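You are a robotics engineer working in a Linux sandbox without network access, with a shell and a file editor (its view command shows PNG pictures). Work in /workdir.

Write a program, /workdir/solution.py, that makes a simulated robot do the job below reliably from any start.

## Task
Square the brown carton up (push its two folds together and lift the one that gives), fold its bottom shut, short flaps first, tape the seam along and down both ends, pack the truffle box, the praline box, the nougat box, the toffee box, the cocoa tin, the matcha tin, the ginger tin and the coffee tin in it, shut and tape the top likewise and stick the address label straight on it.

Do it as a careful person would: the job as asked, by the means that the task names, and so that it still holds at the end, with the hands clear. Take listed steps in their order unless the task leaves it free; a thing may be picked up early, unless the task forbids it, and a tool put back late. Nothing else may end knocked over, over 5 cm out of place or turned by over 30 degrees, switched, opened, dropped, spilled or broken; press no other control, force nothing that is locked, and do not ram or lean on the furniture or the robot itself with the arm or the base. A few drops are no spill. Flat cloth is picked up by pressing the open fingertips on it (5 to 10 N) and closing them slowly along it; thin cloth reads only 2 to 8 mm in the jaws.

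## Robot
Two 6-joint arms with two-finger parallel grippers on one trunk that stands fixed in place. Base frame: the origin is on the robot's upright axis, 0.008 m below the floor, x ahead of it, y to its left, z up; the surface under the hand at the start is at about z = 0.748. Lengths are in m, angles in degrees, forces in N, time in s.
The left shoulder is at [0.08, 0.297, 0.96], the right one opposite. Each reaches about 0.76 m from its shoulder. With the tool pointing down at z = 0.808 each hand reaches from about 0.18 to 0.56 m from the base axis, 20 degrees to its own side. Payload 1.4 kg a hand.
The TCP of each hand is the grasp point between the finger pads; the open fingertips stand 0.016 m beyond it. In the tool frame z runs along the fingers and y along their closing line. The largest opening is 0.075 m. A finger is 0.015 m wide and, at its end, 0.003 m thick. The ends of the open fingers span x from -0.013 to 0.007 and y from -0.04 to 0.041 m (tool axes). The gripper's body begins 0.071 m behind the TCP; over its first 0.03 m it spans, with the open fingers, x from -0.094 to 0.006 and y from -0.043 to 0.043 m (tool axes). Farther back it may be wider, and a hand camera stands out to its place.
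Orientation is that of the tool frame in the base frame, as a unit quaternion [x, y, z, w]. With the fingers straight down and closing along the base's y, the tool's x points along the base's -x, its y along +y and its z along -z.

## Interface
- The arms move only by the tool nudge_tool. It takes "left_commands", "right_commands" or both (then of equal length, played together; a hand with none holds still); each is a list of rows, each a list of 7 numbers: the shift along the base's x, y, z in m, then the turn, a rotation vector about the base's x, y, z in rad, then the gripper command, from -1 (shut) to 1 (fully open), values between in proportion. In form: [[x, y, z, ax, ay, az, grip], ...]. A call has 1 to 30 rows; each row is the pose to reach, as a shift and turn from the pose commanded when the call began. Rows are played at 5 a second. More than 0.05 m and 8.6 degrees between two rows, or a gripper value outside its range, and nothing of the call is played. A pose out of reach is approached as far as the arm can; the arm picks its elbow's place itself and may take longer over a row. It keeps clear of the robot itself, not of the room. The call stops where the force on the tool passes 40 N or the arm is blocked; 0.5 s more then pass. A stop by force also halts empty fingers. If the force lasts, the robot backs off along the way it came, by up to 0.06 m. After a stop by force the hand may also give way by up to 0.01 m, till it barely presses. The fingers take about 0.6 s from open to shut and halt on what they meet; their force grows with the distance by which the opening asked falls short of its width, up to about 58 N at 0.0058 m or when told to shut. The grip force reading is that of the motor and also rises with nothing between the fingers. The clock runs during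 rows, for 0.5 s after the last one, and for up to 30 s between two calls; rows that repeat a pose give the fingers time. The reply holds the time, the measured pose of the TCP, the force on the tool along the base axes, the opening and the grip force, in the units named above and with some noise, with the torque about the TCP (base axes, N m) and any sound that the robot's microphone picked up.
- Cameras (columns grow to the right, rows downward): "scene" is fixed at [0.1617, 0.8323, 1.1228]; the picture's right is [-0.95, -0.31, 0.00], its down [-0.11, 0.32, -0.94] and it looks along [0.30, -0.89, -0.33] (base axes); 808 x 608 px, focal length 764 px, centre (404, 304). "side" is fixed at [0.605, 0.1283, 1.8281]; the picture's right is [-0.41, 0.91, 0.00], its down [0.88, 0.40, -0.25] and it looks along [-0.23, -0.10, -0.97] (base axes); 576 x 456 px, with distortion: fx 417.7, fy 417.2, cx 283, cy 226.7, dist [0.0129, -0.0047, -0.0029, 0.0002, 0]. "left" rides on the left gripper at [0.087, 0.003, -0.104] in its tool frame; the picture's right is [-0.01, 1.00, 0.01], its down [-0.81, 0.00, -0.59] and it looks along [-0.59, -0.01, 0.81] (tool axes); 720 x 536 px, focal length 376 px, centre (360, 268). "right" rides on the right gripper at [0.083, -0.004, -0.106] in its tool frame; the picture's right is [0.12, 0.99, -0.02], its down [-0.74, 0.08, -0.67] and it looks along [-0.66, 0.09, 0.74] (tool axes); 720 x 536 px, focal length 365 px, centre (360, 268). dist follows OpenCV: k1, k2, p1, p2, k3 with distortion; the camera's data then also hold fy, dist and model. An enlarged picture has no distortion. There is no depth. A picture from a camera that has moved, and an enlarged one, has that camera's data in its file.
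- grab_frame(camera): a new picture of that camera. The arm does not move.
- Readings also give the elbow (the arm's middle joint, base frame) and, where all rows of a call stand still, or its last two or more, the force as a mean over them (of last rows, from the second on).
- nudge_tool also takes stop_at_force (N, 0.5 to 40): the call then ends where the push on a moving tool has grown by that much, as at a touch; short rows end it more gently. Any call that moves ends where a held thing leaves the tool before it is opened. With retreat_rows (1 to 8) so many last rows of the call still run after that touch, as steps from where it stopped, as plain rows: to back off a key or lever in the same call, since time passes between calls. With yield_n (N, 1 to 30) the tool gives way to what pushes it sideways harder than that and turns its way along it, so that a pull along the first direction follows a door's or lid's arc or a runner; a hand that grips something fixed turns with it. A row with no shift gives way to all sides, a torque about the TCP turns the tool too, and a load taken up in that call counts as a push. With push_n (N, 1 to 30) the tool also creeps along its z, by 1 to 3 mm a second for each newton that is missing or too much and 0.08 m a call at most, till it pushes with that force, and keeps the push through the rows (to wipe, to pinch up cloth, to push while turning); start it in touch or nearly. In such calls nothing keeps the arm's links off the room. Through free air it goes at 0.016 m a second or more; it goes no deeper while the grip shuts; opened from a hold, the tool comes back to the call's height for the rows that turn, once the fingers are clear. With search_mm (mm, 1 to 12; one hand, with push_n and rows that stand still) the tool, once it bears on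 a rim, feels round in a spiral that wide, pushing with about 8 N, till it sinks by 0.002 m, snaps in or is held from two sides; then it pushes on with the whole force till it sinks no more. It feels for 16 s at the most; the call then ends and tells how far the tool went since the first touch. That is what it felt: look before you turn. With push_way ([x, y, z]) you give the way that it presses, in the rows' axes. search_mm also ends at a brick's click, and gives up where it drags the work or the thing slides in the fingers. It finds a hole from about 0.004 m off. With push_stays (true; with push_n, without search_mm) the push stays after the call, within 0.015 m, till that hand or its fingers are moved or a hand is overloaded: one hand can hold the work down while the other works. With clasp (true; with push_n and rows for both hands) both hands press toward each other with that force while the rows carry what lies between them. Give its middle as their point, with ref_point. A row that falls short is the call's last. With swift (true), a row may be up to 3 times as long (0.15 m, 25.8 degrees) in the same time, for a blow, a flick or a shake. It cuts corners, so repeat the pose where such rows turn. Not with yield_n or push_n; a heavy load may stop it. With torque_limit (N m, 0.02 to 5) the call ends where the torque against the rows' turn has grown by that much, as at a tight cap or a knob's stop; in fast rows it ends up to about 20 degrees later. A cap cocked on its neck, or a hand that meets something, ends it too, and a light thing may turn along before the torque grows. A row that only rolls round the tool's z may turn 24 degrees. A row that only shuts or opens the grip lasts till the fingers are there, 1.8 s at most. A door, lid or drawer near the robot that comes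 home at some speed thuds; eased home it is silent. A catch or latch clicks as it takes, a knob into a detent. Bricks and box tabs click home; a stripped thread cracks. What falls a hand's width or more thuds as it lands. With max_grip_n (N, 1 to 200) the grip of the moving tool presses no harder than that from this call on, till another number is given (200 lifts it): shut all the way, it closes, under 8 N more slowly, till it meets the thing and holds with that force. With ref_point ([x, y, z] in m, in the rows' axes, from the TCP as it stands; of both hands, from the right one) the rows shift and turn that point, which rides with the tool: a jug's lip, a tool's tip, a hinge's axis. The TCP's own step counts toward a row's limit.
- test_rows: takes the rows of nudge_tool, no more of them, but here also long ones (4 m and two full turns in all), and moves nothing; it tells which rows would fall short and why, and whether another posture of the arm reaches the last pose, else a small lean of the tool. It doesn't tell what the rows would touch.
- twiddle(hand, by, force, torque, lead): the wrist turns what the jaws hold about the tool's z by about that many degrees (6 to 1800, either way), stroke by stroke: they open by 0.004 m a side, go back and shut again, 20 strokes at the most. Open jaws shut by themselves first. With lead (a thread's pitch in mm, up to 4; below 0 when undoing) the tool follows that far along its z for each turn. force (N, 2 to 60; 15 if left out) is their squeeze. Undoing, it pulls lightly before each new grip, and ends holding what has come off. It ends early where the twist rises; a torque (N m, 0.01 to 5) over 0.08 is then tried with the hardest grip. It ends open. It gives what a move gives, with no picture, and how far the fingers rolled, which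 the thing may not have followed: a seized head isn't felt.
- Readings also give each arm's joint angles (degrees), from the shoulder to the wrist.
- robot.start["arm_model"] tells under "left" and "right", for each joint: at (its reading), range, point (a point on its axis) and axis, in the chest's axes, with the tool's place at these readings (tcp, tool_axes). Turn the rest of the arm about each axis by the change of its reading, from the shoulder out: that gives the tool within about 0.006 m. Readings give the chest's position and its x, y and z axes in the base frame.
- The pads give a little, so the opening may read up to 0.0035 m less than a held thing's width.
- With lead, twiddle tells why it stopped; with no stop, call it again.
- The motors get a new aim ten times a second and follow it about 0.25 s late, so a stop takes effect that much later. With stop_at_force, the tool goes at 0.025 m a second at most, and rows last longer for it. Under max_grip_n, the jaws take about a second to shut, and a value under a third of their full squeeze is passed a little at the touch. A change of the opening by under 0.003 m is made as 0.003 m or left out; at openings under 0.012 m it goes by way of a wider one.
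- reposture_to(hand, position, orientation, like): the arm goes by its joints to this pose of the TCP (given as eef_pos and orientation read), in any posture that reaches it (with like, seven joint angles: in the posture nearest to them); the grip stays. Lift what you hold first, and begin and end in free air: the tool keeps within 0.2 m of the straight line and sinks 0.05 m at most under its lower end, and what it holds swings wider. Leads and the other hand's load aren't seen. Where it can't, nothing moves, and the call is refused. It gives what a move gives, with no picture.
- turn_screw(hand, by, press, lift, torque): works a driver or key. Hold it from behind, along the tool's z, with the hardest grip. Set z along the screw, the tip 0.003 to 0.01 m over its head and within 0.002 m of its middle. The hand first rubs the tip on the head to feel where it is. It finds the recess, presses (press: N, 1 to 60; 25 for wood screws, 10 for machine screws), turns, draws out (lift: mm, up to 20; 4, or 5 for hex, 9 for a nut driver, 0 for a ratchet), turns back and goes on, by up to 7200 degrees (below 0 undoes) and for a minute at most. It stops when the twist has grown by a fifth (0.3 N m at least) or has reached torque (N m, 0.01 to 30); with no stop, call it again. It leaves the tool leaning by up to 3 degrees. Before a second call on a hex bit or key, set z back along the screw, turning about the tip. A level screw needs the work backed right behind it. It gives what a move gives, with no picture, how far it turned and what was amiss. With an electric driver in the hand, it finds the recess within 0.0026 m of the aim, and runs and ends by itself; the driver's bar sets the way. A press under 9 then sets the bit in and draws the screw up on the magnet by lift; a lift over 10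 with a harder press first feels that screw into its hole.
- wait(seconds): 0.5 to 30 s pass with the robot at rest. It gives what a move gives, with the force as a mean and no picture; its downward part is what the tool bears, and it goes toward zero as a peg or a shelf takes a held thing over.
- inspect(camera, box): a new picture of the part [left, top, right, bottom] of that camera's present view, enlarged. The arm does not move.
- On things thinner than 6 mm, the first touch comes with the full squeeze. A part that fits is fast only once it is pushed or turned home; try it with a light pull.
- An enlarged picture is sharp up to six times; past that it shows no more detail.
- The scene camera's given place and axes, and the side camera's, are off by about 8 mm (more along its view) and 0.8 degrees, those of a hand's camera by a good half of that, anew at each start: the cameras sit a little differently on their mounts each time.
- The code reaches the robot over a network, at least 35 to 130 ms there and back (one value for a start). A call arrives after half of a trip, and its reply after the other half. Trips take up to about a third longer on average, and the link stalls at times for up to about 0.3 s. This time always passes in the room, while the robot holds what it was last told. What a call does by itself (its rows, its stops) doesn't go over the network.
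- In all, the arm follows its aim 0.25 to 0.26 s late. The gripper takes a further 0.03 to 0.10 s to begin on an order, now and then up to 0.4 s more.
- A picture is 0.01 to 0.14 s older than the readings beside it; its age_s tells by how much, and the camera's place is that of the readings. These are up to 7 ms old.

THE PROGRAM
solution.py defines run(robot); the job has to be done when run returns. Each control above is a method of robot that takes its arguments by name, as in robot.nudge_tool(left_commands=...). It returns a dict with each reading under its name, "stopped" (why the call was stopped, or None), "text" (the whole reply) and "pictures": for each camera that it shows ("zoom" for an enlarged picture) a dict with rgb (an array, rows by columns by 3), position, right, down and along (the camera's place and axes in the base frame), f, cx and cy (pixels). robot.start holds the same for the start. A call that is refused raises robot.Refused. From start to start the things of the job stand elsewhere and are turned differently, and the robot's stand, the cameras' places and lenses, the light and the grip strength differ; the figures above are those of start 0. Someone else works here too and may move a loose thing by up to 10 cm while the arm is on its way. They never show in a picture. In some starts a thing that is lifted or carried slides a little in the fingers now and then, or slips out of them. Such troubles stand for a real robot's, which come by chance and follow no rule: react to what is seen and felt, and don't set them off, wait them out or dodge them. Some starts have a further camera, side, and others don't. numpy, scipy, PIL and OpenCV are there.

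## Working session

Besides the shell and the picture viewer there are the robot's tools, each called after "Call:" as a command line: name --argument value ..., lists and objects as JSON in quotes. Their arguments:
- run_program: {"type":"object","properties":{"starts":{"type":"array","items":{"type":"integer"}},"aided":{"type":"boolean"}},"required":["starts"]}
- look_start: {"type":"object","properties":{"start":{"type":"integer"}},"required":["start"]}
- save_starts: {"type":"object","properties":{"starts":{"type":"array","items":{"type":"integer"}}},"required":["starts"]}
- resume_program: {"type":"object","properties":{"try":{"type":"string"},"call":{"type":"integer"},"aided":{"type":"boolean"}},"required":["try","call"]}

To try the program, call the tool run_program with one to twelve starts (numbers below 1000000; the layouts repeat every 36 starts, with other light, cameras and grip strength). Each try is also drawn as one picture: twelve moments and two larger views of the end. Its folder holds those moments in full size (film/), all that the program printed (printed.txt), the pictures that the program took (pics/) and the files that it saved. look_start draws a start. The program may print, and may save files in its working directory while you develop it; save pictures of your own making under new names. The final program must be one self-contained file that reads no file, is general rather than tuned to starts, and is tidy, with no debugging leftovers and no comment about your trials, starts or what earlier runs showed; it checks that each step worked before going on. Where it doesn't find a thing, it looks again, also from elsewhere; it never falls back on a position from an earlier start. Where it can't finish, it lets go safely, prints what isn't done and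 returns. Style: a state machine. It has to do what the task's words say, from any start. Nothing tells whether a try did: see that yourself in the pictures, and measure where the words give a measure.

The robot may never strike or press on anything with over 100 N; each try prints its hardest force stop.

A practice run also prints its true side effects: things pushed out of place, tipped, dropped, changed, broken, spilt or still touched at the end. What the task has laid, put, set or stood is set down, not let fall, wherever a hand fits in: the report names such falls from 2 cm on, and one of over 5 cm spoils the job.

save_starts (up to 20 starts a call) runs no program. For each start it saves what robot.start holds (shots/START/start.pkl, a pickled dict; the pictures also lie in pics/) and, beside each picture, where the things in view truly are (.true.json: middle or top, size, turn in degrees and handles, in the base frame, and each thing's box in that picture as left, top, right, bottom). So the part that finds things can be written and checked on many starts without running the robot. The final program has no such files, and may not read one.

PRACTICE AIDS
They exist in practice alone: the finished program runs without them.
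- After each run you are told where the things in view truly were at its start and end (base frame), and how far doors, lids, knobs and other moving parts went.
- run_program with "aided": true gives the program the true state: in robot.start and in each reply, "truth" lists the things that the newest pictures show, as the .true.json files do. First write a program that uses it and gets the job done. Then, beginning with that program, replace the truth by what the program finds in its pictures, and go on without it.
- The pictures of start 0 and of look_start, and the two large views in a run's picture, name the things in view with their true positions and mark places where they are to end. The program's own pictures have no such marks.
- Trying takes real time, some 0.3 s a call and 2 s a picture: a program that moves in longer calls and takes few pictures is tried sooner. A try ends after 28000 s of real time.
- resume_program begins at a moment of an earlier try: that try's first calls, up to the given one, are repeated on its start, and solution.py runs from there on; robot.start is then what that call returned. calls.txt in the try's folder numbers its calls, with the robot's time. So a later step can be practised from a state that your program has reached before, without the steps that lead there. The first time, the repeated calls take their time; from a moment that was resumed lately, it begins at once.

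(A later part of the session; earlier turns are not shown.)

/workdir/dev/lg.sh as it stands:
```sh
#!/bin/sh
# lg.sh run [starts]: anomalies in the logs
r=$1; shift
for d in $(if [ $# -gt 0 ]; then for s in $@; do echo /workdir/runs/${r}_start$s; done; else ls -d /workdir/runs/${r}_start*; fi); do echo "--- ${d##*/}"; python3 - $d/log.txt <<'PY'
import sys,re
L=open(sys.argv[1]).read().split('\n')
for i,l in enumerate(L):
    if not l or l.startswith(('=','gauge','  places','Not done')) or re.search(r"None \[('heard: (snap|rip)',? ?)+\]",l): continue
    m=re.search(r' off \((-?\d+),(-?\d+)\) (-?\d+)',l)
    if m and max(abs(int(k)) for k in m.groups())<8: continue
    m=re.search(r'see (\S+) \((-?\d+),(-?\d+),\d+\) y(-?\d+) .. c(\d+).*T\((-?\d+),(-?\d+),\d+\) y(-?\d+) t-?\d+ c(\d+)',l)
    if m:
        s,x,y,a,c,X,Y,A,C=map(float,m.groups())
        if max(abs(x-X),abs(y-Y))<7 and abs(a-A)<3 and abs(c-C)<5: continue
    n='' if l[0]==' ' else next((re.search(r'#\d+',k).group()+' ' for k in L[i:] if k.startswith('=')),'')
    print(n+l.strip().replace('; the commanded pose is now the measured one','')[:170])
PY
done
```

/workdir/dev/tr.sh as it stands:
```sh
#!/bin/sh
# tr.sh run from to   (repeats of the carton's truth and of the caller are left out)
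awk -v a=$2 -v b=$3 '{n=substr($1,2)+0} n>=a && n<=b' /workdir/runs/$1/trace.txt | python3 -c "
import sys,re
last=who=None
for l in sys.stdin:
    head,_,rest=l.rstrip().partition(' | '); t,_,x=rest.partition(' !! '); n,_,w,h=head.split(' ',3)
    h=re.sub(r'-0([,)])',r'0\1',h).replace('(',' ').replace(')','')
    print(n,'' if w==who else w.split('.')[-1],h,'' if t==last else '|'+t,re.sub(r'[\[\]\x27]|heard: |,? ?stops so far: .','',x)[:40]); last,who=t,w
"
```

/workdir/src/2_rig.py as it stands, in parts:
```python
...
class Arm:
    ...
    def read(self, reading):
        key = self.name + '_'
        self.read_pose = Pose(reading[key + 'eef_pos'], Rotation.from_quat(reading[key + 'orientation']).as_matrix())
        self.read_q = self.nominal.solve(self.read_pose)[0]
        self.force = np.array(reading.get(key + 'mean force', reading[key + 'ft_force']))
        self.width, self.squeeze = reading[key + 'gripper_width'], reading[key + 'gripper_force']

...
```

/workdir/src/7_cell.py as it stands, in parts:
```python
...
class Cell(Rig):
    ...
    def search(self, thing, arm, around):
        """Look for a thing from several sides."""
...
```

```bash
cd /workdir && cat src/6_plans.py dev/u.py
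```

```text
# ---------------------------------------------------------------- choosing how a hand does a step

def attitudes(step, steepest=90):
    """Tool axes that point down or lean up to so far, with every roll."""
    return np.array([rot(heading(toward), lean) @ DOWN @ rot(Z, roll) for lean in range(0, steepest + 1, step)
                     for toward in np.linspace(0, 360, max(1, round(360 / step * sin(lean))), endpoint=False)
                     for roll in range(0, 360, step)])


DOWN, NOWHERE = frame(-Z, -X), np.zeros((0, 4))
ATTITUDES = attitudes(15)
PAD = vec(-.003, 0, .006)
FINGER_TIP = np.array([(x, y, .016) for x in (-.013, .007) for y in (-.0023, .0023)])


def touch(point, R, way, force=0):
    """The shut fingertips bear on a point, with the corner or edge that is foremost along a way."""
    ahead = FINGER_TIP @ (way @ R)
    at = FINGER_TIP[ahead > ahead.max() - 1e-4].mean(0)
    return Aim(tip_at(point, R, at), way * force, None, at)


def ease(gap):
    """1 for a gap that is ample, 0 for one that is too tight."""
    return np.minimum(gap / .015 + .3, 1)


class Step:
    """One hand's way through a step. Its merit is 1 at best, and 0 or less where it can't be done."""

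    def __init__(self, merit=-1., arm=None, aims=(), hand=None):
        self.merit, self.arm, self.aims, self.hand = merit, arm, aims, hand

    @cached_property
    def balls(self):
        return self.arm.balls(np.array([self.arm.solve(aim.pose)[0] for aim in self.aims]), self.hand)

    @property
    def swept(self):
        """Centres and radii of all the room that the arm needs on the way."""
        centres, radii = self.balls
        return centres.reshape(1, -1, 3), np.tile(radii, len(centres))


class Plan:
    """All the ways (a cost and aims each) in which a hand could do a step, in a frame that is placed later."""

    def __init__(self, ways, opening=0, near=(), load=None):
        costs, self.ways = zip(*ways)
        self.P, self.R = (np.array([[getattr(aim.pose, part) for aim in way] for way in self.ways]) for part in 'pR')
        self.hand, self.near = hand_balls(opening), near
        room = np.ones(len(costs))
        for block in near:
            centres = self.P[:, :, None] + self.hand[:, :3] @ self.R.swapaxes(2, 3)
            room = np.minimum(room, ease((block.distance(centres) - self.hand[:, 3])[..., 8:].min((1, 2))))
        self.kept = np.flatnonzero(room > 0)
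        self.P, self.R, self.room, self.worth = (k[self.kept] for k in (self.P, self.R, room, np.exp(-np.array(costs))))
        self.hand = self.hand if load is None else np.vstack([self.hand, load])

    def best(self, arm, frames, blocks, other=None, least=0.):
        """The best way for an arm, with the plan's frame in one place or in one for each aim."""
        frames = frames if isinstance(frames, list) else [frames] * self.P.shape[1]
        p, R = np.array([f.p for f in frames]), np.array([f.R for f in frames])
        Q, margin = arm.chain.solve_all(((R @ self.P[..., None])[..., 0] + p).reshape(-1, 3), (R @ self.R).reshape(-1, 3, 3))
        Q, bound = Q.reshape(-1, len(frames), 6), np.minimum(margin.reshape(-1, len(frames)).min(1) / 16, self.room)
        order, space, chosen = np.argsort(-bound * self.worth), Space(arm.chain, self.hand, blocks, other), None
        for start in range(0, len(order), 12):
            some = order[start:start + 12]
            if bound[some[0]] * self.worth[some[0]] <= least:
                break
            gaps = space.gaps(Q[some].reshape(-1, 6)).reshape(len(some), -1).min(1)
            centres, radii = arm.chain.balls(Q[some].reshape(-1, 6), NOWHERE)
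            centres = (centres.reshape(len(some), len(frames), -1, 3) - p[:, None]) @ R
            for block in self.near:
                gaps = np.minimum(gaps, (block.distance(centres) - radii).min((1, 2)))
            merits = np.minimum(bound[some], ease(gaps)) * self.worth[some]
            if merits.max() > least:
                least, chosen = float(merits.max()), self.ways[self.kept[some[merits.argmax()]]]
        return Step(least, arm, [aim.within(f) for aim, f in zip(chosen, frames)], self.hand) if chosen else Step()


def finest(steps):
    return max(steps, key=lambda step: step.merit)


def pick_best(choices, merit, enough=1.):
    """Of (worth, choice) pairs, the choice for which worth times merit(choice, least) is most, or None."""
    best, chosen = 0, None
    for worth, choice in sorted(choices, key=lambda pair: -pair[0]):
        if worth * enough <= best * 1.05:
            break
        value = worth * min(merit(choice, best / worth), enough)
        if value > best:
            best, chosen = value, choice
    return chosen


# ---------------------------------------------------------------- the ways of each step

OPENING = ((9, 18), (18, 15), (30, 9), (45, 6), (60, 4), (75, 3), (90, 2.5))
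BENDING = (90, 100, 110, 120, 130, 138)


@cache
def squaring_plan(side, off, start):
    """The frame lies on the table under the left fold, x toward the right one.

    The aims: over the table, beside the fold, at it, through the corner angles of OPENING, then those of BENDING.
    The left fingertips bear on the lower board of their fold, the right fingers' flank on the upper board of theirs.
    """
    angles = [start] + [max(a, start) for a, _ in OPENING]

    def way(turn, tilt):
        def tip(x, z, lean, force, down=0):
            return touch(vec(x, off, z), rot(X, tilt) @ rot(Y, -side * lean) @ frame(-Z, turn * Y), -Z).exerting((side * force, 0, -down))

        forces = np.interp(angles, *zip(*OPENING))
        if side > 0:
            opening = [tip(-BOARD * sin(a), .001, np.interp(a, (30, 75), (24, 34)), force, force / 6) for a, force in zip(angles, forces)]
            bending = [tip(-.007, .05, 40, 0)] + [tip(-.006, .05, 58, a / 35) for a in BENDING]
        else:
            opening = [tip(LONG + .001 + SHORT * cos(a) + BOARD * sin(a), max(SHORT * sin(a) - .004 - a / 9000, .003), 7, force)
                       for a, force in zip(angles, forces)]
            bending = [tip(LONG + (.007 - .05 * cos(a)) / sin(a) + .14 * cos(a), .14 * sin(a), 24, a / 35) for a in (90, *BENDING)]
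        beside = opening[0].exerting() + -X * side * .016
        return [beside + Z * .02, beside, *opening, *bending]

    return Plan((abs(tilt) / 25, way(turn, tilt)) for turn in (1, -1) for tilt in range(-30, 31, 10))


@cache
def sliding_plan(side, corner, lying, closed, *folds):
    """The frame lies on the table under the carton's middle: the fingertips bear on one end of it, low if it lies."""
    carton = Carton(Pose(), corner, closed, dict(zip(ENDS + SIDES, folds))).placed(vec(0, 0, 0), 0, lying)
    end, inward = X * (-side * (LONG / 2 + BOARD) - lying * cos(corner) * SHORT / 2), X * side
    if lying:
        touches = [(abs(tilt) / 40 + lean / 200, touch(end + Z * .0045, rot(X, tilt) @ rot(Y, -side * lean) @ frame(-Z, turn * Y), -Z))
                   for turn, tilt, lean in product((1, -1), range(-30, 31, 10), range(25, 66, 10))]
    else:
        touches = [(cost, touch(end + Z * (carton.depth - .028), R, inward)) for cost, R in clasping(side, .05)]
    return Plan(((cost, [aim + (Z * .02 - inward * .025), aim + inward * -.015, aim + inward * .004] + [aim.exerting(inward * 5)] * 5)
                 for cost, aim in touches), 0, carton.blocks())


def clasping(side, least=.3):
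    """Costs and tool axes with which one corner of the fingertips bears on an end wall."""
    return [(.4 - min(abs(R[0, 0]), .3) - .1 * R[0, 2] * side, R) for R in ATTITUDES if R[0, 2] * side > least]


@cache
def pinch_plan(side, corner, leads):
    """In the carton's frame: the jaws come over a flap's free edge, then hold it, bent outward by each of the leads."""
    carton = Carton(corner=corner)
    hinge, half = carton.hinge(side)

    def way(turn, slant, off, share):
        poses = [hinge @ Pose((BOARD / 2, off, .057), rot(Y, lead * share) @ rot(X, slant) @ frame(-Z, turn * Y)) for lead in leads]
        return [Aim(pose) for pose in [poses[0].back(.05 / cos(slant) ** .5), *poses]]

    ways = ((abs(slant) / 400 + abs(off) * 3 + abs(share - 1) / 5, way(turn, slant, off, share)) for turn, slant, off, share in product(
        (1, -1), range(-60, 61, 12), np.linspace(-.4, .4, 5) * half, (.5, 1, 1.4) if any(leads) else (1,)))
    return Plan(ways, .04, carton.blocks([side]) + [Block(hinge @ Pose((BOARD / 2, 0, .03)), (0, half, .03))])


@cache
def edge_plan(side, start=0):
    """In the carton's frame: the fingertips lie across a flap's free edge and press it down along its arc."""
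    carton = Carton(folds=dict.fromkeys(ENDS, 95 * (side in SIDES)) | {'front': 45 * (side == 'back')})
    hinge, half = carton.hinge(side)
    force, lowest = (9, -.045) if side in ENDS else (13, .003)
    arc = [(rot(Y, -a) @ vec(BOARD * min(.5 + a / 60, 1), 0, FLAP) + X * .008 * (a / 52) ** 2, np.interp(a, (25, 52), (force, 4)))
           for a in [start] + [a for a in (6, 13, 22, 32, 42, 52) if a > start + 4]]
    points = [(arc[0][0] + Z * .014, 0), *arc, *((vec(-.056, 0, z), 4) for z in np.linspace(.03, lowest, 5 if side in ENDS else 3))]
    ways = ((abs(lean) / 300 + abs(off) * 2 + abs(skew) / 120,
             [Aim(tip_at(p + Y * off, rot(Z, skew) @ rot(X, lean) @ frame(-Z, X)), -Z * f).within(hinge) for p, f in points])
            for lean, skew, off in product(range(-40, 41, 10), range(-30, 31, 15), np.linspace(-.5, .5, 5) * half))
    return Plan(ways, 0, carton.blocks([side] + ['front'] * (side == 'back')))


@cache
def squeeze_plan(side):
    """In the carton's frame: the open jaws come down astride an end wall and its bent flap, and close on both."""
    carton = Carton(folds=dict.fromkeys(ENDS, 70))
    points = ((-.012, .05, 0), (-.012, 0, 3), (-.012, -.03, 3), (-.003, -.03, 0))

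    def way(turn, lean, tilt, off):
        R = rot(X, lean) @ rot(Y, tilt) @ frame(-Z, turn * Y)
        return [Aim(tip_at(vec(x, off, z), R), -Z * f).within(carton.hinge(side)[0]) for x, z, f in points]

    return Plan(((abs(k[1]) / 200 + abs(k[2]) / 70 + abs(k[3]) * 2, way(*k)) for k in product(
        (1, -1), range(-40, 41, 10), (-10, 0, 10), (-.04, -.02, 0, .02, .04))), Arm.FULL, carton.blocks([side]))


@cache
def shutting_plan():
    """In the carton's frame: the open hand comes down astride the seam's left end and holds both long flaps shut."""
    def way(lean):
        R = rot(Y, lean) @ DOWN
        return [touch(vec(-.08, 0, BOARD + z), R, -Z).exerting(-Z * force, opening) for z, force, opening in (
            (.075, 0, .075), (.04, 2, .075), (.02, 6, .075), (.01, 8, .06), (0, 10, .05), (0, 14, .05))]

    return Plan(((abs(lean + 10) / 200, way(lean)) for lean in range(-50, 31, 10)), Arm.FULL, Carton(folds=SHUT).blocks(SIDES))


SHUT = dict.fromkeys(ENDS + SIDES, 90)
STEADY = ((-.04, .06), (0, .06), (.04, .06))


@cache
def dab_plan(*points):
    """In the carton's frame: the shut fingertips come down on one of these points of its top."""
    return Plan(((.7 * (1 + R[2, 2]) + abs(R[2, 0]) * .2, [touch(vec(*p, BOARD), R, -Z)]) for p in points for R in attitudes(15, 60)),
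                0, Carton(folds=SHUT).blocks())


def gun_grip(reverse):
    """The tool on the gun's handle; reversed, its camera is on the side of the roll."""
    return Pose((-.045 if reverse else -.065, -.0175, .026), frame(sin(20) * X - cos(20) * Z, X if reverse else -X))


@cache
def gun_plan(reverse):
    return Plan([(0, [Aim(gun_grip(reverse) + Z * .06), Aim(gun_grip(reverse))])], .045)


@cache
def nudging_plan(far):
    """In the gun's frame: the fingertips come down behind the roll and push it ahead."""
    return Plan((1 + R[2, 2] + abs(R[0, 0]) / 4, [touch(vec(x, .016, z), R, X) for x, z in ((-.035, .08), (-.035, .03), (far - .018, .03))])
                for R in attitudes(15, 30) if R[0, 2] > .1 and abs(R[0, 0]) < .5)


def rolling(grip, x, z, pitch, force=(0, 0, 0)):
    """In the carton's frame: the gun's roller on the line of the seam, the gun pitched about it."""
    R = rot(Y, pitch + 90) @ rot(X, 90)
    return Aim(tip_at(vec(x, 0, z), R, Gun.ROLLER) @ grip, force, None, grip.inv() @ Gun.ROLLER)


AT_WALL, ON_TOP = LONG / 2 + BOARD + Gun.ROLLER_RADIUS, BOARD + Gun.ROLLER_RADIUS
TAPING = ((AT_WALL + .03, -.053, 10), (AT_WALL, -.053, 10), (AT_WALL, .01, 10), (.06, ON_TOP, 0), (0, ON_TOP, -10),
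          (-.05, ON_TOP, -25), (-.1, ON_TOP, -52), (-AT_WALL, .005, -55), (-AT_WALL, -.073, -55), (-AT_WALL - .03, -.073, -34))


@cache
def taping_plan(first=0):
    grip = gun_grip(True)
    return Plan([(0, [rolling(grip, *k) for k in TAPING[first:]])], .02, load=Gun('').balls(grip.inv()))


PIVOT = vec(0, -.0575, -.0225)


@cache
def pivot_plan(side):
    """The frame lies amid the two fingertips that hold the carton by its end walls."""
    wall = -X * side * (LONG / 2 + BOARD)
    return Plan(((cost, [touch(wall, R, X * side)] * 7) for cost, R in clasping(side)), 0, [Block(Pose(), (LONG / 2 + BOARD, .2, .2))])


OFF_MIDDLE = .005


def good_grip(tilt, short=0.):
    """The tool on a good, tilted about the jaws' closing line. Tilted far, it takes the rim, to keep its camera off the table."""
    below = np.interp(tilt, (20, 30, 45, 53, 57, 59), (.007, .011, .011, .005, -.001, -.005))
    return tip_at(vec(-short, 0, Good.HEIGHT - below), rot(Y, -tilt) @ DOWN, PAD)


@cache
def picking_plan(square, tilt, short=0., askew=False):
    """In a good's frame: from above to the grip. A box is taken by its faces, unless that may be askew."""
    grip = good_grip(tilt, short)
    yaws = range(0, 360, 90 if square and not askew else 10)
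    return Plan(((square * abs(wrap(yaw, 90)) / 25, [Aim(pose).within(flat((0, 0, 0), yaw)) for pose in (grip.back(.02) + Z * .035, grip)])
                 for yaw in yaws), .066)


@cache
def packing_plan(tilt, x, y, z, square):
    """In the carton's frame: a good goes down between the flaps to its place, in five aims.

    Then the hand rises off it, and by a box it comes down again, on the side of the carton's middle.
    """
    def way(yaw, cant, entry):
        grip = flat((0, 0, 0), yaw) @ good_grip(tilt, OFF_MIDDLE)
        above, there = Pose((x, y / 2 + entry / 1200, FLAP + .02), rot(X, entry)), Pose((x, y, z + .025 * abs(sin(cant))), rot(X, cant))
        after = [(0, .026), (-1.75 * y, .026), (-1.75 * y, .005), (-y, .005)][:4 if square else 1]
        return [Aim(above.toward(there, s) @ grip) for s in (0, .25, .5, .75, 1)] + [Aim(there @ grip + vec(0, *k)) for k in after]

    yaws = (0, 180) if square else (-20, -10, 0, 10, 20, 160, 170, 180, 190, 200)
    return Plan(((abs(cant) / 30 + abs(entry) / 200 + abs(wrap(yaw, 180)) / 100, way(yaw, cant, entry))
                 for yaw, cant, entry in product(yaws, (-8, -4, 0, 4, 8), range(-30, 31, 10))), .056, Carton(closed=True).blocks())


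def label_grip(skew, turn, dip, cant):
    """The tool on the label's free end, in the label's frame. The jaws come askew, and bend that end up."""
    return Pose((-.037, 0, 0), rot(X, cant) @ rot(Y, dip)) @ tip_at(-X * .008 * abs(sin(skew)), frame(heading(skew), turn * heading(skew + 90)))


@cache
def label_plan(skew, turn, laying):
    """In the label's frame. To take it, the jaws come before its free end, onto it, and up.

    To lay it, its far end touches first and the jaws come down on an arc about that. The last three aims draw them away.
    """
    def way(dip, cant):
        arc = [.085 * vec(1 - cos(a), 0, sin(a)) for a in np.linspace(dip + 10, dip / 3, 5)]
        shifts = (arc[0] + Z * .015, *arc, *(arc[-1] + vec(*k) for k in ((-.012, 0, 0), (-.025, 0, .01), (-.025, 0, .04)))) if laying else (
            -X * .035, X * 0, Z * .02, vec(-.01, 0, .05), vec(-.04, 0, .08))
        return [Aim(label_grip(skew, turn, dip, cant) + shift) for shift in shifts]

    return Plan(((dip / 120 + abs(cant) / 60, way(dip, cant)) for dip, cant in product(range(12, 65 if laying else 45, 4), range(-16, 17, 8))),
                .012 if laying else .03)
import os; os.environ['OPENBLAS_NUM_THREADS']='1'
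import glob, pickle, time, json, sys
from PIL import Image
for f in sorted(glob.glob('/workdir/src/[0-9]*.py')): exec(compile(open(f).read(), f, 'exec'))
np.set_printoptions(precision=3, suppress=True, linewidth=170)
SURVEYED=[1,2,4,7,9,10,11,13,14,15,16,17]
def start_of(n): return pickle.load(open(f'/workdir/shots/{n}/start.pkl','rb'))
def arms_of(n):
    s=start_of(n); return [Arm(h,s['arm_model'][h],s) for h in ('left','right')]
def survey_views(n, arms, names=None, run='059'):
    d=f'/workdir/runs/{run}_start{n}/'; out=[]
    for c in pickle.load(open(d+'log.pkl','rb')):
        if c['cam']=='side' or not c['name'] or (names and c['name'] not in names): continue
        for a,r in zip(arms,c['arms']): a.read_pose,a.read_q,a.width=Pose(r['p'],r['R']),r['q'],r['w']
        v=View(dict(c,rgb=np.array(Image.open(d+c['name']+'.png').convert('RGB'))),arms,{a.name:a for a in arms}.get(c['cam'])); v.name=c['name']; out.append(v)
    return out
def truth_of(n): return pickle.load(open(f'/workdir/runs/059_start{n}/truth.pkl','rb'))
def grid(ims, cols, path='/tmp/g.png'):
    h=max(i.shape[0] for i in ims); w=max(i.shape[1] for i in ims)
    ims=[np.pad(i,((0,h-i.shape[0]),(0,w-i.shape[1]),(0,0))) for i in ims]; ims+=[ims[0]*0]*(-len(ims)%cols)
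    cv2.imwrite(path,np.vstack([np.hstack(ims[i:i+cols]) for i in range(0,len(ims),cols)]))
def drawn(found, w=400, crop=False):
    m,off,pl=found; v=m.view; im=v.rgb[:,:,::-1]; o=np.zeros(2)
    if crop:
        c=(m.pixels.max(0)+m.pixels.min(0))/2; r=max((m.pixels.max(0)-m.pixels.min(0))*(.5,.67))+15; o=c-(r,r*.75)
        im=cv2.getRectSubPix(np.ascontiguousarray(im),(int(2*r),int(1.5*r)),tuple(map(float,c))); o=c-(np.array(im.shape[1::-1])-1)/2
    s=w/im.shape[1]; im=cv2.resize(im,None,fx=s,fy=s,interpolation=cv2.INTER_AREA if s<1 else cv2.INTER_CUBIC)
    for p,f,t in zip((m.pixels-o+.5)*s-.5,off,pl):
        cv2.circle(im,tuple(np.round(p*8).astype(int).tolist()),9,(0,255,0) if t>.4 and abs(f)<1.5 else (0,0,255) if t>.4 else (255,0,0),-1,cv2.LINE_AA,3)
    cv2.putText(im,getattr(v,'name',''),(3,14),0,.5,(0,255,255),1); return im
def show(fits, cols=3, w=500, crop=False):
    grid([drawn(f,w,crop) for fit in (fits if isinstance(fits,list) else [fits]) for f in fit.found],cols)
def calibrated(n):
    x=pickle.load(open('/workdir/dev/cal.pkl','rb'))[n]; arms=arms_of(n)
    arms[0].calibrate(x[4:19]); arms[1].calibrate(x[19:34]); V=survey_views(n,arms)
    for v in V:
        if not v.arm: v.pose=v.given@twist(x[34:])
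    T=truth_of(n); t=T['brown carton']; G=flat(x[:3],x[3])@flat(vec(*t['centre'])-Z*BOARD/2,t['yaw']).inv()
    return arms,V,x,{k:flat(G@t['centre'],t['yaw']) for k,t in T.items() if 'yaw' in t and 'centre' in t}
exec(compile(open('/workdir/dev/spy.py').read(),'/workdir/dev/spy.py','exec'))
def state(run,n=None):
    d='/workdir/runs/%s_start%s/'%tuple(run.split('_')); n=n or int(open(d+'index.txt').read().split('\n')[-2].split()[0]); return load(d+'s%d.pkl'%n)
def view(run,name):
    d,T=load('/workdir/runs/%s_start%s/v/%s.pkl'%(*run.split('_'),name)); v=View.__new__(View); v.__dict__.update(d); v.rgb=cv2.imdecode(d['rgb'],1); v.truth=T; return v
def why(arm,pose,blocks,opening=.045,hand=None):
    q,m=arm.solve(pose); S=Space(arm.chain,hand_balls(opening) if hand is None else hand,blocks); c,r=arm.chain.balls(q,S.hand); r=r+S.slack
    g=sorted(((b.distance(c[0,3:])-r[3:]).min(),i,int((b.distance(c[0,3:])-r[3:]).argmin())+3-len(arm.chain.link)) for i,b in enumerate(S.blocks))[:2]
    return 'm%.0f q%s '%(m,np.degrees(q).round().astype(int))+' '.join('gap%.0f blk%s ball%d'%(a*1e3,mm(S.blocks[i].pose.p),k) for a,i,k in g)
def unfolded(v,c,px=2000):
    """picture of left wall, top and right wall laid flat"""
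    s,y=np.meshgrid(np.arange(-.225,.225,1/px),np.arange(.085,-.085,-1/px)); h=LONG/2+BOARD
    P=c.pose@np.column_stack([np.clip(s,-h,h).ravel(),y.ravel(),(BOARD-np.maximum(np.abs(s)-h,0)).ravel()])
    uv=v.project(P)[0] if isinstance(v.project(P),tuple) else v.project(P)
    im=cv2.remap(v.rgb[:,:,::-1],uv[:,:2].reshape(*s.shape,2).astype(np.float32),None,cv2.INTER_LINEAR)
    for k in (-h-.05,-h,h,h+.05): cv2.line(im,(int((k+.225)*px),0),(int((k+.225)*px),25),(255,255,0),1); cv2.line(im,(int((k+.225)*px),im.shape[0]),(int((k+.225)*px),im.shape[0]-25),(255,255,0),1)
    return im
def truths(run):
    f=open('/workdir/runs/%s_start%s/truths.pkl'%tuple(run.split('_')),'rb'); out={}
    while True:
        try: n,t,a=pickle.load(f); out[n]=(t,a)
        except EOFError: return out
def inside(run, calls, n0=None):
    job=state(run,n0); T=truths(run); last={}
    for n in calls:
        if n not in T: continue
        t,a=T[n]; job.truth=t; m,yaw,*_=job.true_carton(); C=flat((*m[:2],job.table.z),yaw).inv()
        p=C@job.left.chain.pose(a[0][0]); s='%d tip%s z%s'%(n,mm(p@TIP),np.round(p.R[:2,2]*57).astype(int))
        for g in job.goods:
            k=t.get(g.name); q=C@(job.G@vec(*k['centre']))
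            if abs(q[0])<.12 and abs(q[1])<.09:
                d=' %s%s y%.0f t%.0f'%(g.name[:4],mm(q),wrap(k.get('yaw',0)-yaw,90),k.get('tilt',0))
                if d!=last.get(g.name): s+=d; last[g.name]=d
        print(s)
def labels(run, a, b):
    job=state(run); T=truths(run); last=None
    for n in range(a,b):
        if n not in T: continue
        job.truth=t=T[n][0]; m,yaw,*_=job.true_carton(); k=t['address label']
        s='%s y%.0f t%.0f z%s'%(mm(flat((*m[:2],job.table.z),yaw).inv()@(job.G@vec(*k['centre']))),wrap(k['yaw']+90-yaw,180),k['tilt'],mm(vec(*k['foot_top_z'])+job.G.p[2]-job.table.z))
        if s!=last: print(n,s); last=s
```

```bash
cd /workdir && python3 - <<'E'
import re
p='dev/lg.sh'; s=open(p).read()
s=s.replace("    m=re.search(r' off ","    if 'crease' in l and 'held thing left' in l: continue\n    m=re.search(r' off ",1); open(p,'w').write(s)
E
dev/lg.sh 073 15; dev/tr.sh 073_start15 305 352; ls runs/073_start15 | head -30 | tr '\n' ' '; nproc
```

```text
--- 073_start15
#262 see 0.65 (472,-127,130) y-48 UP c87 f94/93/46/33 | T(459,-144,131) y-47 t90 c88 f91/89/46/33
#318 tape: the roller does not get round the edge
#324 CONF 0.75 (491,-135,131) y-41 UP c88 f90/90/91/91 | T(487,-126,131) y-40 t90 c88 f91/90/90/90
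#328 tape: the carton has shifted
#328 see 0.69 (492,-134,130) y-41 UP c87 f90/90/89/90 | T(487,-126,131) y-40 t90 c88 f91/90/90/90
!! 350 see_carton.travel None ['heard: thud']
not found tape gun
not found tape gun
not found tape gun
#382 tape gun off (-195,-468) -62
#388 tape: the tape gun is not to be found
not found tape gun
not found tape gun
not found tape gun
#405 tape gun off (-195,-468) -62
#411 tape: the tape gun is not to be found
not found tape gun
not found tape gun
not found tape gun
#428 tape gun off (-195,-468) -62
#434 tape: the tape gun is not to be found
#305 press_roller r 385,-29,112 e 0,2,4 F -3,4,-2 w22 l 490,-54,175 e 0,4,-9 F 3,-2,18 w0 |T(468,-129,131) y-47 t90 c88 f91/90/90/90 
#306 press_roller r 388,-28,114 e 3,3,5 F -3,6,-3 w22 l 490,-54,175 e 0,4,-9 F -1,-1,15 w0 |T(469,-129,131) y-46 t90 c88 f91/90/90/90 
#307  r 395,-29,125 e 10,2,17 F -4,6,-5 w22 l 492,-54,175 e 2,3,-9 F -1,-1,15 w0 |T(474,-130,131) y-44 t90 c88 f91/90/90/90 
#308  r 396,-29,126 e 11,2,18 F -7,8,-2 w22 l 491,-54,175 e 2,3,-9 F 3,-3,17 w0   snap
#309 float_roller r 368,18,118 e 3,26,9 F -1,-2,-3 w22 l 492,-56,175 e 2,2,-9 F -2,0,16 w0  
#310  r 374,25,140 e 9,34,32 F 0,1,-6 w22  
#311  r 376,24,140 e 11,32,32 F 0,0,-4 w22  
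#312  r 376,24,140 e 11,32,32 F -1,0,-4 w22  
#313  r 375,24,140 e 10,33,32 F 0,1,-4 w22  
#314 recover l 496,-62,195 e -3,-2,14 F 2,0,2 w20 r 317,69,317 e 0,1,3 F 0,0,-3 w22 |T(476,-128,131) y-44 t90 c88 f91/90/90/90 
#315  l 500,-43,234 e -1,-1,0 F -1,0,-2 w20 |T(479,-117,131) y-43 t90 c88 f91/90/90/90 
#316 travel l 402,48,290 e 12,-9,5 F 4,-4,2 w75  
#320 travel r 655,-262,307 e -1,1,3 F -6,1,-6 w22 |T(487,-126,131) y-40 t90 c88 f91/90/90/90 
#321  l 429,-69,266 e 2,2,2 F -8,7,-5 w75  
#322 settle l 427,-73,266 e -1,-2,1 F -1,2,-1 w75  
#325 recover l 427,-73,266 e 0,0,0 F -3,3,-2 w75 r 655,-262,309 e 1,1,2 F 1,0,-4 w22  
#326 travel l 398,61,285 e 1,-2,-2 F 2,-2,2 w75  
#330 travel r 409,-685,61 e 3,-1,6 F -2,3,-3 w22 |T(492,-133,131) y-40 t90 c88 f91/90/90/90 
#331 settle r 405,-683,53 e -1,1,-3 F 0,0,-5 w22  
#332  r 405,-683,53 e -1,1,-2 F 0,1,-4 w22  
#333 lower r 406,-685,19 e 0,-1,2 F 0,0,-3 w22  
#334 settle r 405,-683,15 e -1,1,-2 F 0,-2,-4 w22  
#335  r 406,-683,16 e 0,1,-1 F -2,2,-4 w22  
#336 lower r 407,-684,9 e 1,0,-1 F 0,-1,0 w22  
#337 release r 405,-682,5 e -2,2,-5 F -1,1,0 w45  
#338 put_down r 404,-682,47 e -2,2,-8 F 3,-6,-3 w45  
#340 travel l 386,-34,164 e 1,0,-1 F 1,0,0 w0 r 610,-234,153 e 0,-1,-20 F 3,-2,-5 w15 |T(491,-133,131) y-40 t90 c88 f91/90/90/90 
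#341 settle l 386,-34,167 e 1,-1,2 F 0,-1,1 w0 r 607,-232,163 e -3,0,-10 F -5,1,-2 w15 |T(490,-133,131) y-41 t90 c88 f91/90/90/90 
#342  l 385,-35,167 e 0,-1,2 F 1,1,0 w0 r 607,-232,174 e -2,0,2 F 3,-1,-6 w15  
#346 slide l 401,-59,154 e -1,-2,2 F -3,2,0 w0 r 577,-209,157 e -4,3,5 F 2,-2,-4 w15 |T(479,-136,131) y-45 t90 c88 f91/90/90/90 
#347  l 393,-48,155 e -1,-5,2 F -2,2,0 w0 r 554,-213,156 e -2,4,4 F 5,-3,-4 w15 |T(469,-131,131) y-51 t90 c88 f91/90/90/90 
#348 back_off l 378,-25,160 e 1,0,-2 F 2,-1,-1 w0 r 570,-232,172 e -3,3,10 F -3,1,-3 w15 |T(469,-130,131) y-51 t90 c88 f91/90/90/90 
#350 travel l 394,54,284 e 1,0,-2 F 1,-1,-1 w75 r 438,-228,277 e 2,0,-2 F 2,0,1 w75 |T(452,-138,131) y-51 t90 c88 f91/90/90/90  thud
calls.txt film film.png fits.pkl index.txt log.txt pics printed.txt s114.pkl s131.pkl s154.pkl s176.pkl s191.pkl s206.pkl s226.pkl s248.pkl s262.pkl s318.pkl s328.pkl s353.pkl s365.pkl s388.pkl s411.pkl s434.pkl s44.pkl s72.pkl s94.pkl s98.pkl solution.py trace.txt 2
```

```bash
cd /workdir && dev/tr.sh 073_start15 262 305; cat runs/073_start15/log.txt | sed -n '1,4p'; sed -n 312,316p runs/073_start15/calls.txt | cut -c1-200
```

```text
#263 travel r 411,-682,72 e 2,2,2 F -2,4,0 w45 |T(459,-144,131) y-47 t90 c88 f91/89/46/33 
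#264 settle r 409,-684,71 e 0,-1,1 F -1,2,0 w45  
#266 grasp r 406,-687,13 e 0,-3,3 F 2,-4,0 w45  
#267 settle r 406,-684,8 e -1,0,-2 F 1,0,1 w45  
#268 jaws r 406,-683,8 e 0,0,-2 F 0,0,0 w22  
#269 back_off r 402,-684,55 e 0,2,-9 F -1,0,-5 w22  
#271 travel r 640,-284,300 e 2,-3,-3 F -1,0,-5 w22  
#272  l 424,-72,265 e -1,3,1 F -1,0,-1 w75  
#273 settle l 426,-76,264 e 1,-2,0 F -2,2,-2 w75  
#274  l 425,-76,264 e 1,-1,0 F 2,-1,1 w75  
#277 roll_tape l 420,-67,178 e 1,1,-6 F 2,-2,13 w49 |T(468,-129,131) y-47 t90 c88 f91/90/90/89 
#278 float_roller r 564,-228,122 e 1,-1,0 F 3,-2,-3 w22 l 420,-67,178 e 1,1,-6 F 1,-1,13 w49  
#279 press_roller r 556,-221,124 e -3,2,2 F 6,-6,-2 w22 l 420,-68,179 e 2,0,-5 F 1,1,14 w49  
#280  r 556,-222,133 e -3,2,-5 F 3,-4,-6 w22 l 420,-68,178 e 2,0,-5 F 0,1,13 w49  
#281  r 556,-221,153 e -3,2,-2 F 1,-4,-6 w22 l 420,-68,178 e 2,0,-5 F 0,0,14 w49   rip
#282  r 555,-221,175 e -4,2,3 F 1,-4,-5 w22 l 420,-68,178 e 2,0,-5 F -1,1,13 w49   rip
#283 float_roller r 545,-204,203 e 3,1,3 F 2,-2,-3 w22 l 419,-67,178 e 1,1,-6 F 0,-1,13 w49  
#284  r 544,-204,203 e 2,1,3 F 3,0,-2 w22  
#285  r 544,-204,202 e 2,0,3 F 2,0,-1 w22 |T(468,-129,131) y-47 t90 c88 f91/90/90/90 
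#286  r 543,-204,202 e 1,0,3 F 2,-1,-2 w22  
#287  r 544,-202,202 e 2,2,3 F 3,-2,-2 w22  
#288 press_roller r 544,-203,201 e 2,1,6 F 5,-2,7 w22 l 420,-67,178 e 1,1,-6 F 1,-2,10 w50   rip
#289  r 526,-181,201 e 14,-9,5 F 3,0,4 w22 l 419,-67,178 e 1,1,-6 F 0,0,11 w50   rip
#290 back_off l 420,-68,209 e 1,0,-5 F -1,1,-2 w50  
#291 travel l 496,-62,206 e -1,0,1 F -4,2,-1 w0  
#292 dab l 490,-55,175 e 1,3,-9 F 0,0,17 w0  
#293 press_roller r 473,-130,201 e 1,-3,5 F 1,0,2 w22 l 490,-55,175 e 1,3,-8 F 1,0,16 w0   rip, rip
#294  r 437,-91,200 e -2,-1,5 F 1,1,3 w22 l 490,-55,175 e 1,3,-8 F 0,-1,17 w0   rip, rip
#295  r 414,-71,199 e -4,-3,3 F 1,0,2 w22 l 490,-55,175 e 1,3,-8 F 1,0,17 w0   rip
#296  r 402,-59,198 e -3,-5,2 F 2,-1,2 w22 l 490,-55,175 e 1,3,-8 F 1,-1,17 w0   rip
#297 float_roller r 379,-29,194 e -2,-2,2 F 0,-1,-6 w22 l 490,-55,175 e 1,3,-8 F 1,0,18 w0  
#298  r 380,-27,192 e -1,1,0 F 0,-2,-5 w22  
#299  r 381,-24,175 e 0,4,4 F 0,2,-5 w22 l 490,-55,175 e 1,3,-8 F 0,0,17 w0  
#300  r 381,-28,168 e -1,-1,-2 F 0,0,-4 w22  
#301 press_roller r 383,-32,171 e -2,-1,0 F -3,6,-3 w22 l 490,-54,175 e 0,4,-9 F 2,-1,17 w0   rip
#302  r 385,-30,158 e 0,1,4 F -4,4,-3 w22 l 490,-54,175 e 0,4,-9 F 2,-1,17 w0   rip
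#303  r 385,-29,141 e 0,2,3 F -4,6,-2 w22 l 490,-54,175 e 0,4,-9 F 2,-3,18 w0   rip
#304  r 386,-29,126 e 1,2,4 F -3,4,-2 w22 l 490,-54,175 e 0,4,-9 F 3,-2,18 w0  
#305  r 385,-29,112 e 0,2,4 F -3,4,-2 w22 l 490,-54,175 e 0,4,-9 F 3,-2,18 w0  
gauge (4,4,1) 0.6
= survey -> prepare #44 52s cpu12
  places ['(475,-130)-47', '(460,50)-120', '(475,-130)-47']
  #47 nougat box off (6,-2) -0
312 494.4 s nudge_tool
313 495.4 s nudge_tool
314 497.0 s nudge_tool
315 499.6 s nudge_tool
316 503.3 s nudge_tool
```

View /workdir/runs/073_start15/film.png

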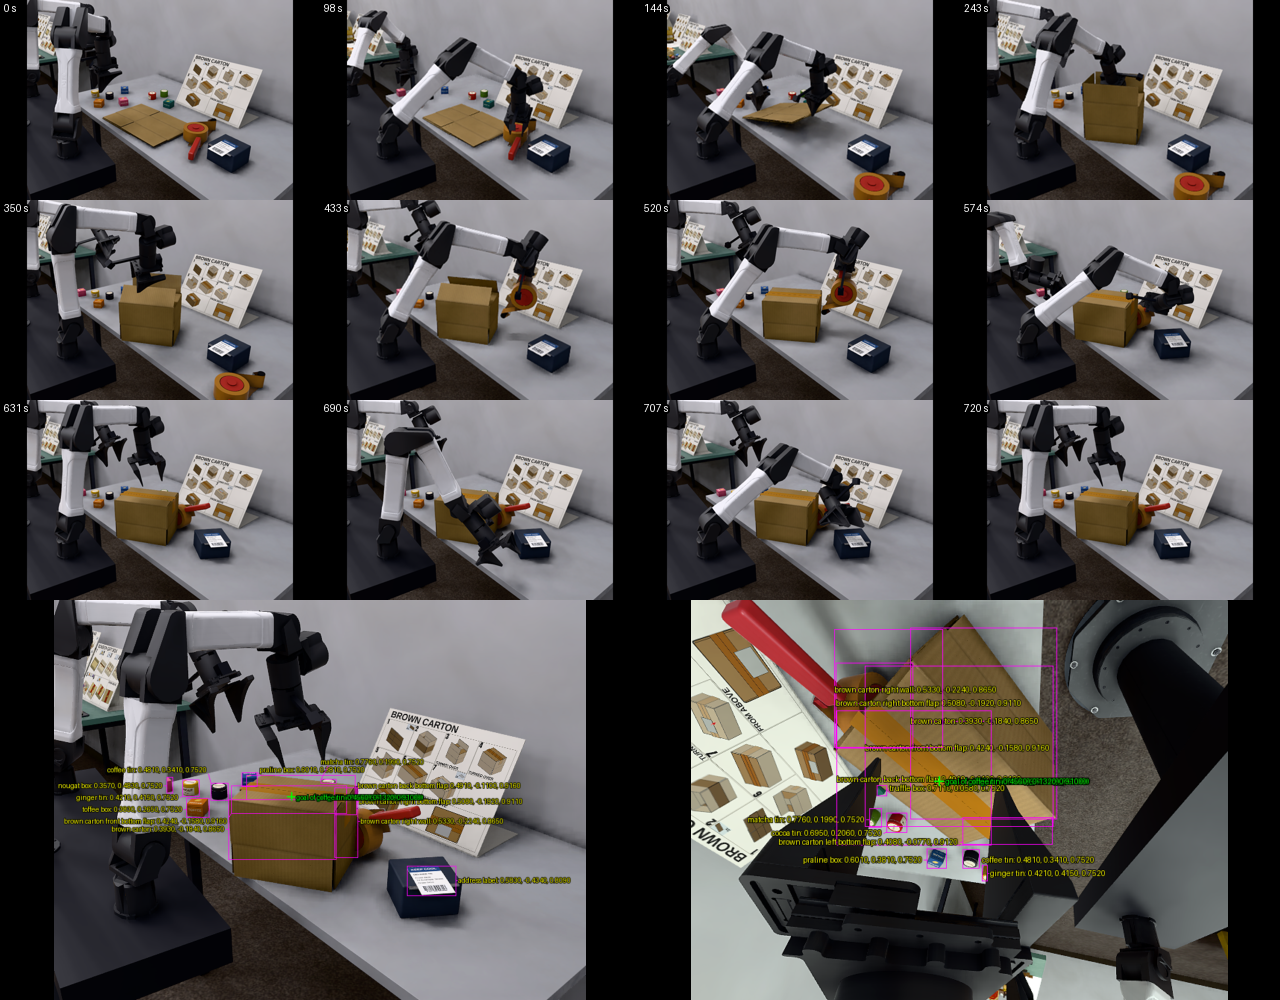

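```bash
cd /workdir && dev/lg.sh 073 10 | head -20; dev/tr.sh 073_start10 331 385 | cut -c1-150
```

```text
--- 073_start10
#59 ginger tin off (4,-8) 0
#110 square: the folds did not give
#171 see 0.65 (434,-125,131) y-47 UP c94 f1/1/-1/-0 | T(425,-117,132) y-48 t90 c94 f0/0/-2/1
#320 see 0.74 (434,-110,131) y-52 UP c89 f93/93/45/35 | T(438,-123,132) y-53 t90 c90 f91/87/45/33
!! 338 roll_tape.press_roller stopped in row 3 (left hand): the held thing left the tool ['stopped in row 3 (left hand): the held thing left the tool; the commanded pose 
#343 tape: the roller left its course
#371 see 0.66 (428,-126,131) y-48 UP c90 f93/93/45/38 | T(436,-102,132) y-49 t90 c90 f91/86/45/36
#384 tape: the hand does not get down to the tape gun
#384 see 0.65 (429,-127,131) y-48 UP c89 f93/93/45/39 | T(436,-102,132) y-49 t90 c90 f91/86/45/36
#397 tape: the hand does not get down to the tape gun
#397 see 0.65 (428,-126,131) y-48 UP c90 f93/93/45/39 | T(436,-102,132) y-49 t90 c90 f91/86/45/36
#410 tape: the hand does not get down to the tape gun
#410 see 0.62 (429,-126,131) y-48 UP c89 f93/93/45/39 | T(436,-102,132) y-49 t90 c90 f91/86/45/36
#331 travel r 591,-278,304 e 3,-2,0 F 3,0,-3 w22 |T(438,-123,132) y-53 t90 c90 f91/87/45/33 
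#332  l 394,-53,259 e 4,1,-6 F 1,-1,-1 w74  
#333 settle l 391,-54,265 e 1,-1,0 F 1,-2,0 w74  
#336 roll_tape l 373,-45,188 e -12,2,4 F 0,0,17 w50 |T(456,-91,132) y-57 t90 c90 f91/88/51/33 
#337 float_roller r 518,-217,123 e 2,-1,0 F 3,-2,-4 w22 l 373,-45,188 e -12,2,4 F 1,1,16 w50  
#338 press_roller r 569,-255,281 e 0,0,0 F 0,0,-4 w22 l 377,-55,198 e 0,0,0 F 1,0,0 w49 |T(453,-87,132) y-57 t90 c90 f91/88/48/33 stopped in row 3 (le
#339 recover l 377,-54,195 e 0,1,-2 F -1,1,0 w69 r 569,-250,293 e 1,5,12 F -1,0,-6 w22 |T(452,-86,132) y-57 t90 c90 f91/87/46/33 
#340  l 371,-45,213 e 0,1,-9 F 0,-1,-2 w69  
#341 travel l 363,74,279 e 1,2,-9 F 2,0,0 w75 |T(452,-86,132) y-57 t90 c91 f91/87/46/33 
#345 travel r 410,-668,77 e -1,6,20 F -2,3,-4 w22 |T(451,-85,132) y-57 t90 c91 f91/86/45/36 
#346 settle r 407,-671,58 e -4,3,1 F -2,3,-4 w22  
#347  r 407,-667,59 e -4,7,2 F -1,2,-4 w22  
#348  r 406,-667,59 e -5,8,2 F -2,2,-4 w22  
#349  r 408,-667,61 e -3,7,5 F 4,-5,-4 w22  
#350 lower r 407,-668,25 e -5,7,6 F 1,-1,-4 w22  
#351 settle r 407,-668,23 e -4,6,4 F 0,2,-3 w22  
#352  r 408,-669,23 e -3,6,4 F -1,1,-4 w22  
#353 lower r 407,-666,11 e -4,8,-1 F -4,5,2 w22  
#354 release r 406,-666,8 e -5,9,-4 F 0,0,-1 w45  
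#355 put_down r 406,-666,53 e -5,8,-4 F 2,-3,-1 w45  
#357 travel l 379,40,159 e 1,1,-7 F 1,-1,0 w0 r 542,-207,185 e -1,5,14 F 1,0,0 w0 |T(451,-85,132) y-57 t90 c90 f91/86/45/36 
#358 settle l 378,40,167 e 1,1,1 F 1,0,-1 w0 r 538,-209,172 e -4,3,2 F -5,3,0 w0  
#359  r 534,-209,168 e -9,3,-2 F -6,4,0 w0  
#360  r 537,-210,169 e -6,1,-2 F -2,1,0 w0  
#361  r 540,-211,168 e -3,0,-3 F -2,1,0 w0  
#365 slide l 390,10,159 e 1,-2,5 F -3,2,0 w0 r 516,-184,148 e -4,1,-5 F 3,-4,-1 w0 |T(452,-86,132) y-57 t90 c90 f91/86/45/36 
#366  l 351,-41,159 e 2,3,6 F -3,6,0 w0 r 503,-215,155 e -8,2,2 F 1,-2,0 w0 |T(436,-102,132) y-49 t90 c90 f91/86/45/36 
#367 back_off l 333,-28,166 e 1,-2,3 F 2,-2,-2 w0 r 519,-235,163 e -8,0,0 F -6,3,1 w0  
#368 travel l 404,52,240 e -1,2,-5 F -3,1,-2 w74 r 301,-260,346 e 0,7,17 F 2,0,0 w74  
#372 travel r 407,-659,89 e -1,7,19 F -1,3,0 w44  
#373 settle r 407,-667,71 e 0,-1,1 F -2,3,1 w44  
#375 grasp r 407,-670,14 e 0,-1,3 F 1,0,0 w44  
#376 settle r 405,-666,14 e -3,3,2 F 0,-1,2 w44  
#377  r 404,-662,13 e -4,7,1 F -3,5,1 w44  
#378  r 403,-662,12 e -4,7,1 F 1,0,0 w44  
#379 recover l 403,52,237 e -1,1,-3 F -2,0,-1 w74 r 402,-658,27 e -2,4,15 F 2,-4,-1 w64  
#380  r 398,-660,164 e 0,6,15 F 2,-4,0 w64  
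#381 travel l 405,54,238 e 1,0,-6 F 2,0,1 w74 r 298,-256,346 e -1,7,18 F 2,-2,4 w74  
#385 travel r 407,-663,91 e -1,6,19 F 3,-6,0 w44  
```

```bash
cd /workdir && dev/tr.sh 073_start10 303 317 | cut -c1-130; for s in 0 2 7 10 15; do grep " see " runs/073_start$s/log.txt | grep -E "UP c.. f[0-9]+/[0-9]+/[3-6][0-9]/[3-6][0-9]" | head -2 | cut -c1-110; done
```

```text
#304 travel l 462,-101,266 e 1,2,-2 F -6,6,-4 w0 |T(423,-134,132) y-50 t90 c90 f91/86/45/26 
#305 settle l 462,-105,268 e 1,-2,1 F 4,-3,2 w0  
#309 bend l 461,-106,255 e 1,-3,1 F 5,-5,6 w0 |T(425,-134,132) y-50 t90 c90 f91/86/45/29 
#310  l 446,-118,230 e -5,-6,-13 F 1,-4,5 w0 |T(431,-130,132) y-50 t90 c90 f91/87/45/54 
#311  l 447,-118,233 e 2,-1,0 F 2,-3,7 w0 |T(431,-130,132) y-50 t90 c90 f91/87/45/52 
#312  l 443,-122,221 e 0,-3,10 F -1,-1,6 w0 |T(432,-129,131) y-50 t90 c90 f91/88/45/62 
#313  l 444,-121,212 e 1,-3,14 F -2,0,8 w0 |T(434,-127,132) y-50 t90 c90 f91/88/47/69 
#314  l 453,-127,211 e 10,-8,26 F 1,-2,10 w0 |T(441,-132,132) y-47 t90 c90 f91/88/49/70 
#315  l 448,-116,267 e 5,3,0 F -2,5,-2 w0 |T(436,-131,132) y-46 t90 c90 f91/87/45/36 
#317 travel l 403,45,236 e 3,-1,-5 F 2,0,1 w74 r 296,-270,326 e 0,0,0 F 0,1,1 w75 |T(438,-123,132) y-53 t90 c90 f91/87/45/33 
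  #341 see 0.66 (398,-143,131) y-42 UP c87 f93/69/46/39 | T(397,-144,131) y-42 t90 c88 f88/89/46/36
  #354 see 0.68 (430,-131,130) y-46 UP c87 f93/69/45/37 | T(428,-131,131) y-46 t90 c88 f88/89/46/36
  #271 see 0.64 (442,-144,131) y-46 UP c87 f93/93/45/44 | T(441,-145,131) y-46 t90 c88 f91/89/46/40
  #287 see 0.67 (410,-144,131) y-39 UP c88 f93/93/46/47 | T(408,-144,132) y-39 t90 c88 f90/90/45/45
  #320 see 0.74 (434,-110,131) y-52 UP c89 f93/93/45/35 | T(438,-123,132) y-53 t90 c90 f91/87/45/33
  #343 see 0.77 (454,-87,131) y-56 UP c91 f93/93/45/36 | T(452,-86,132) y-57 t90 c91 f91/87/46/33
  #248 see 0.60 (457,-166,129) y-40 UP c87 f94/93/46/34 | T(456,-167,131) y-40 t90 c88 f91/89/46/33
  #262 see 0.65 (472,-127,130) y-48 UP c87 f94/93/46/33 | T(459,-144,131) y-47 t90 c88 f91/89/46/33
```

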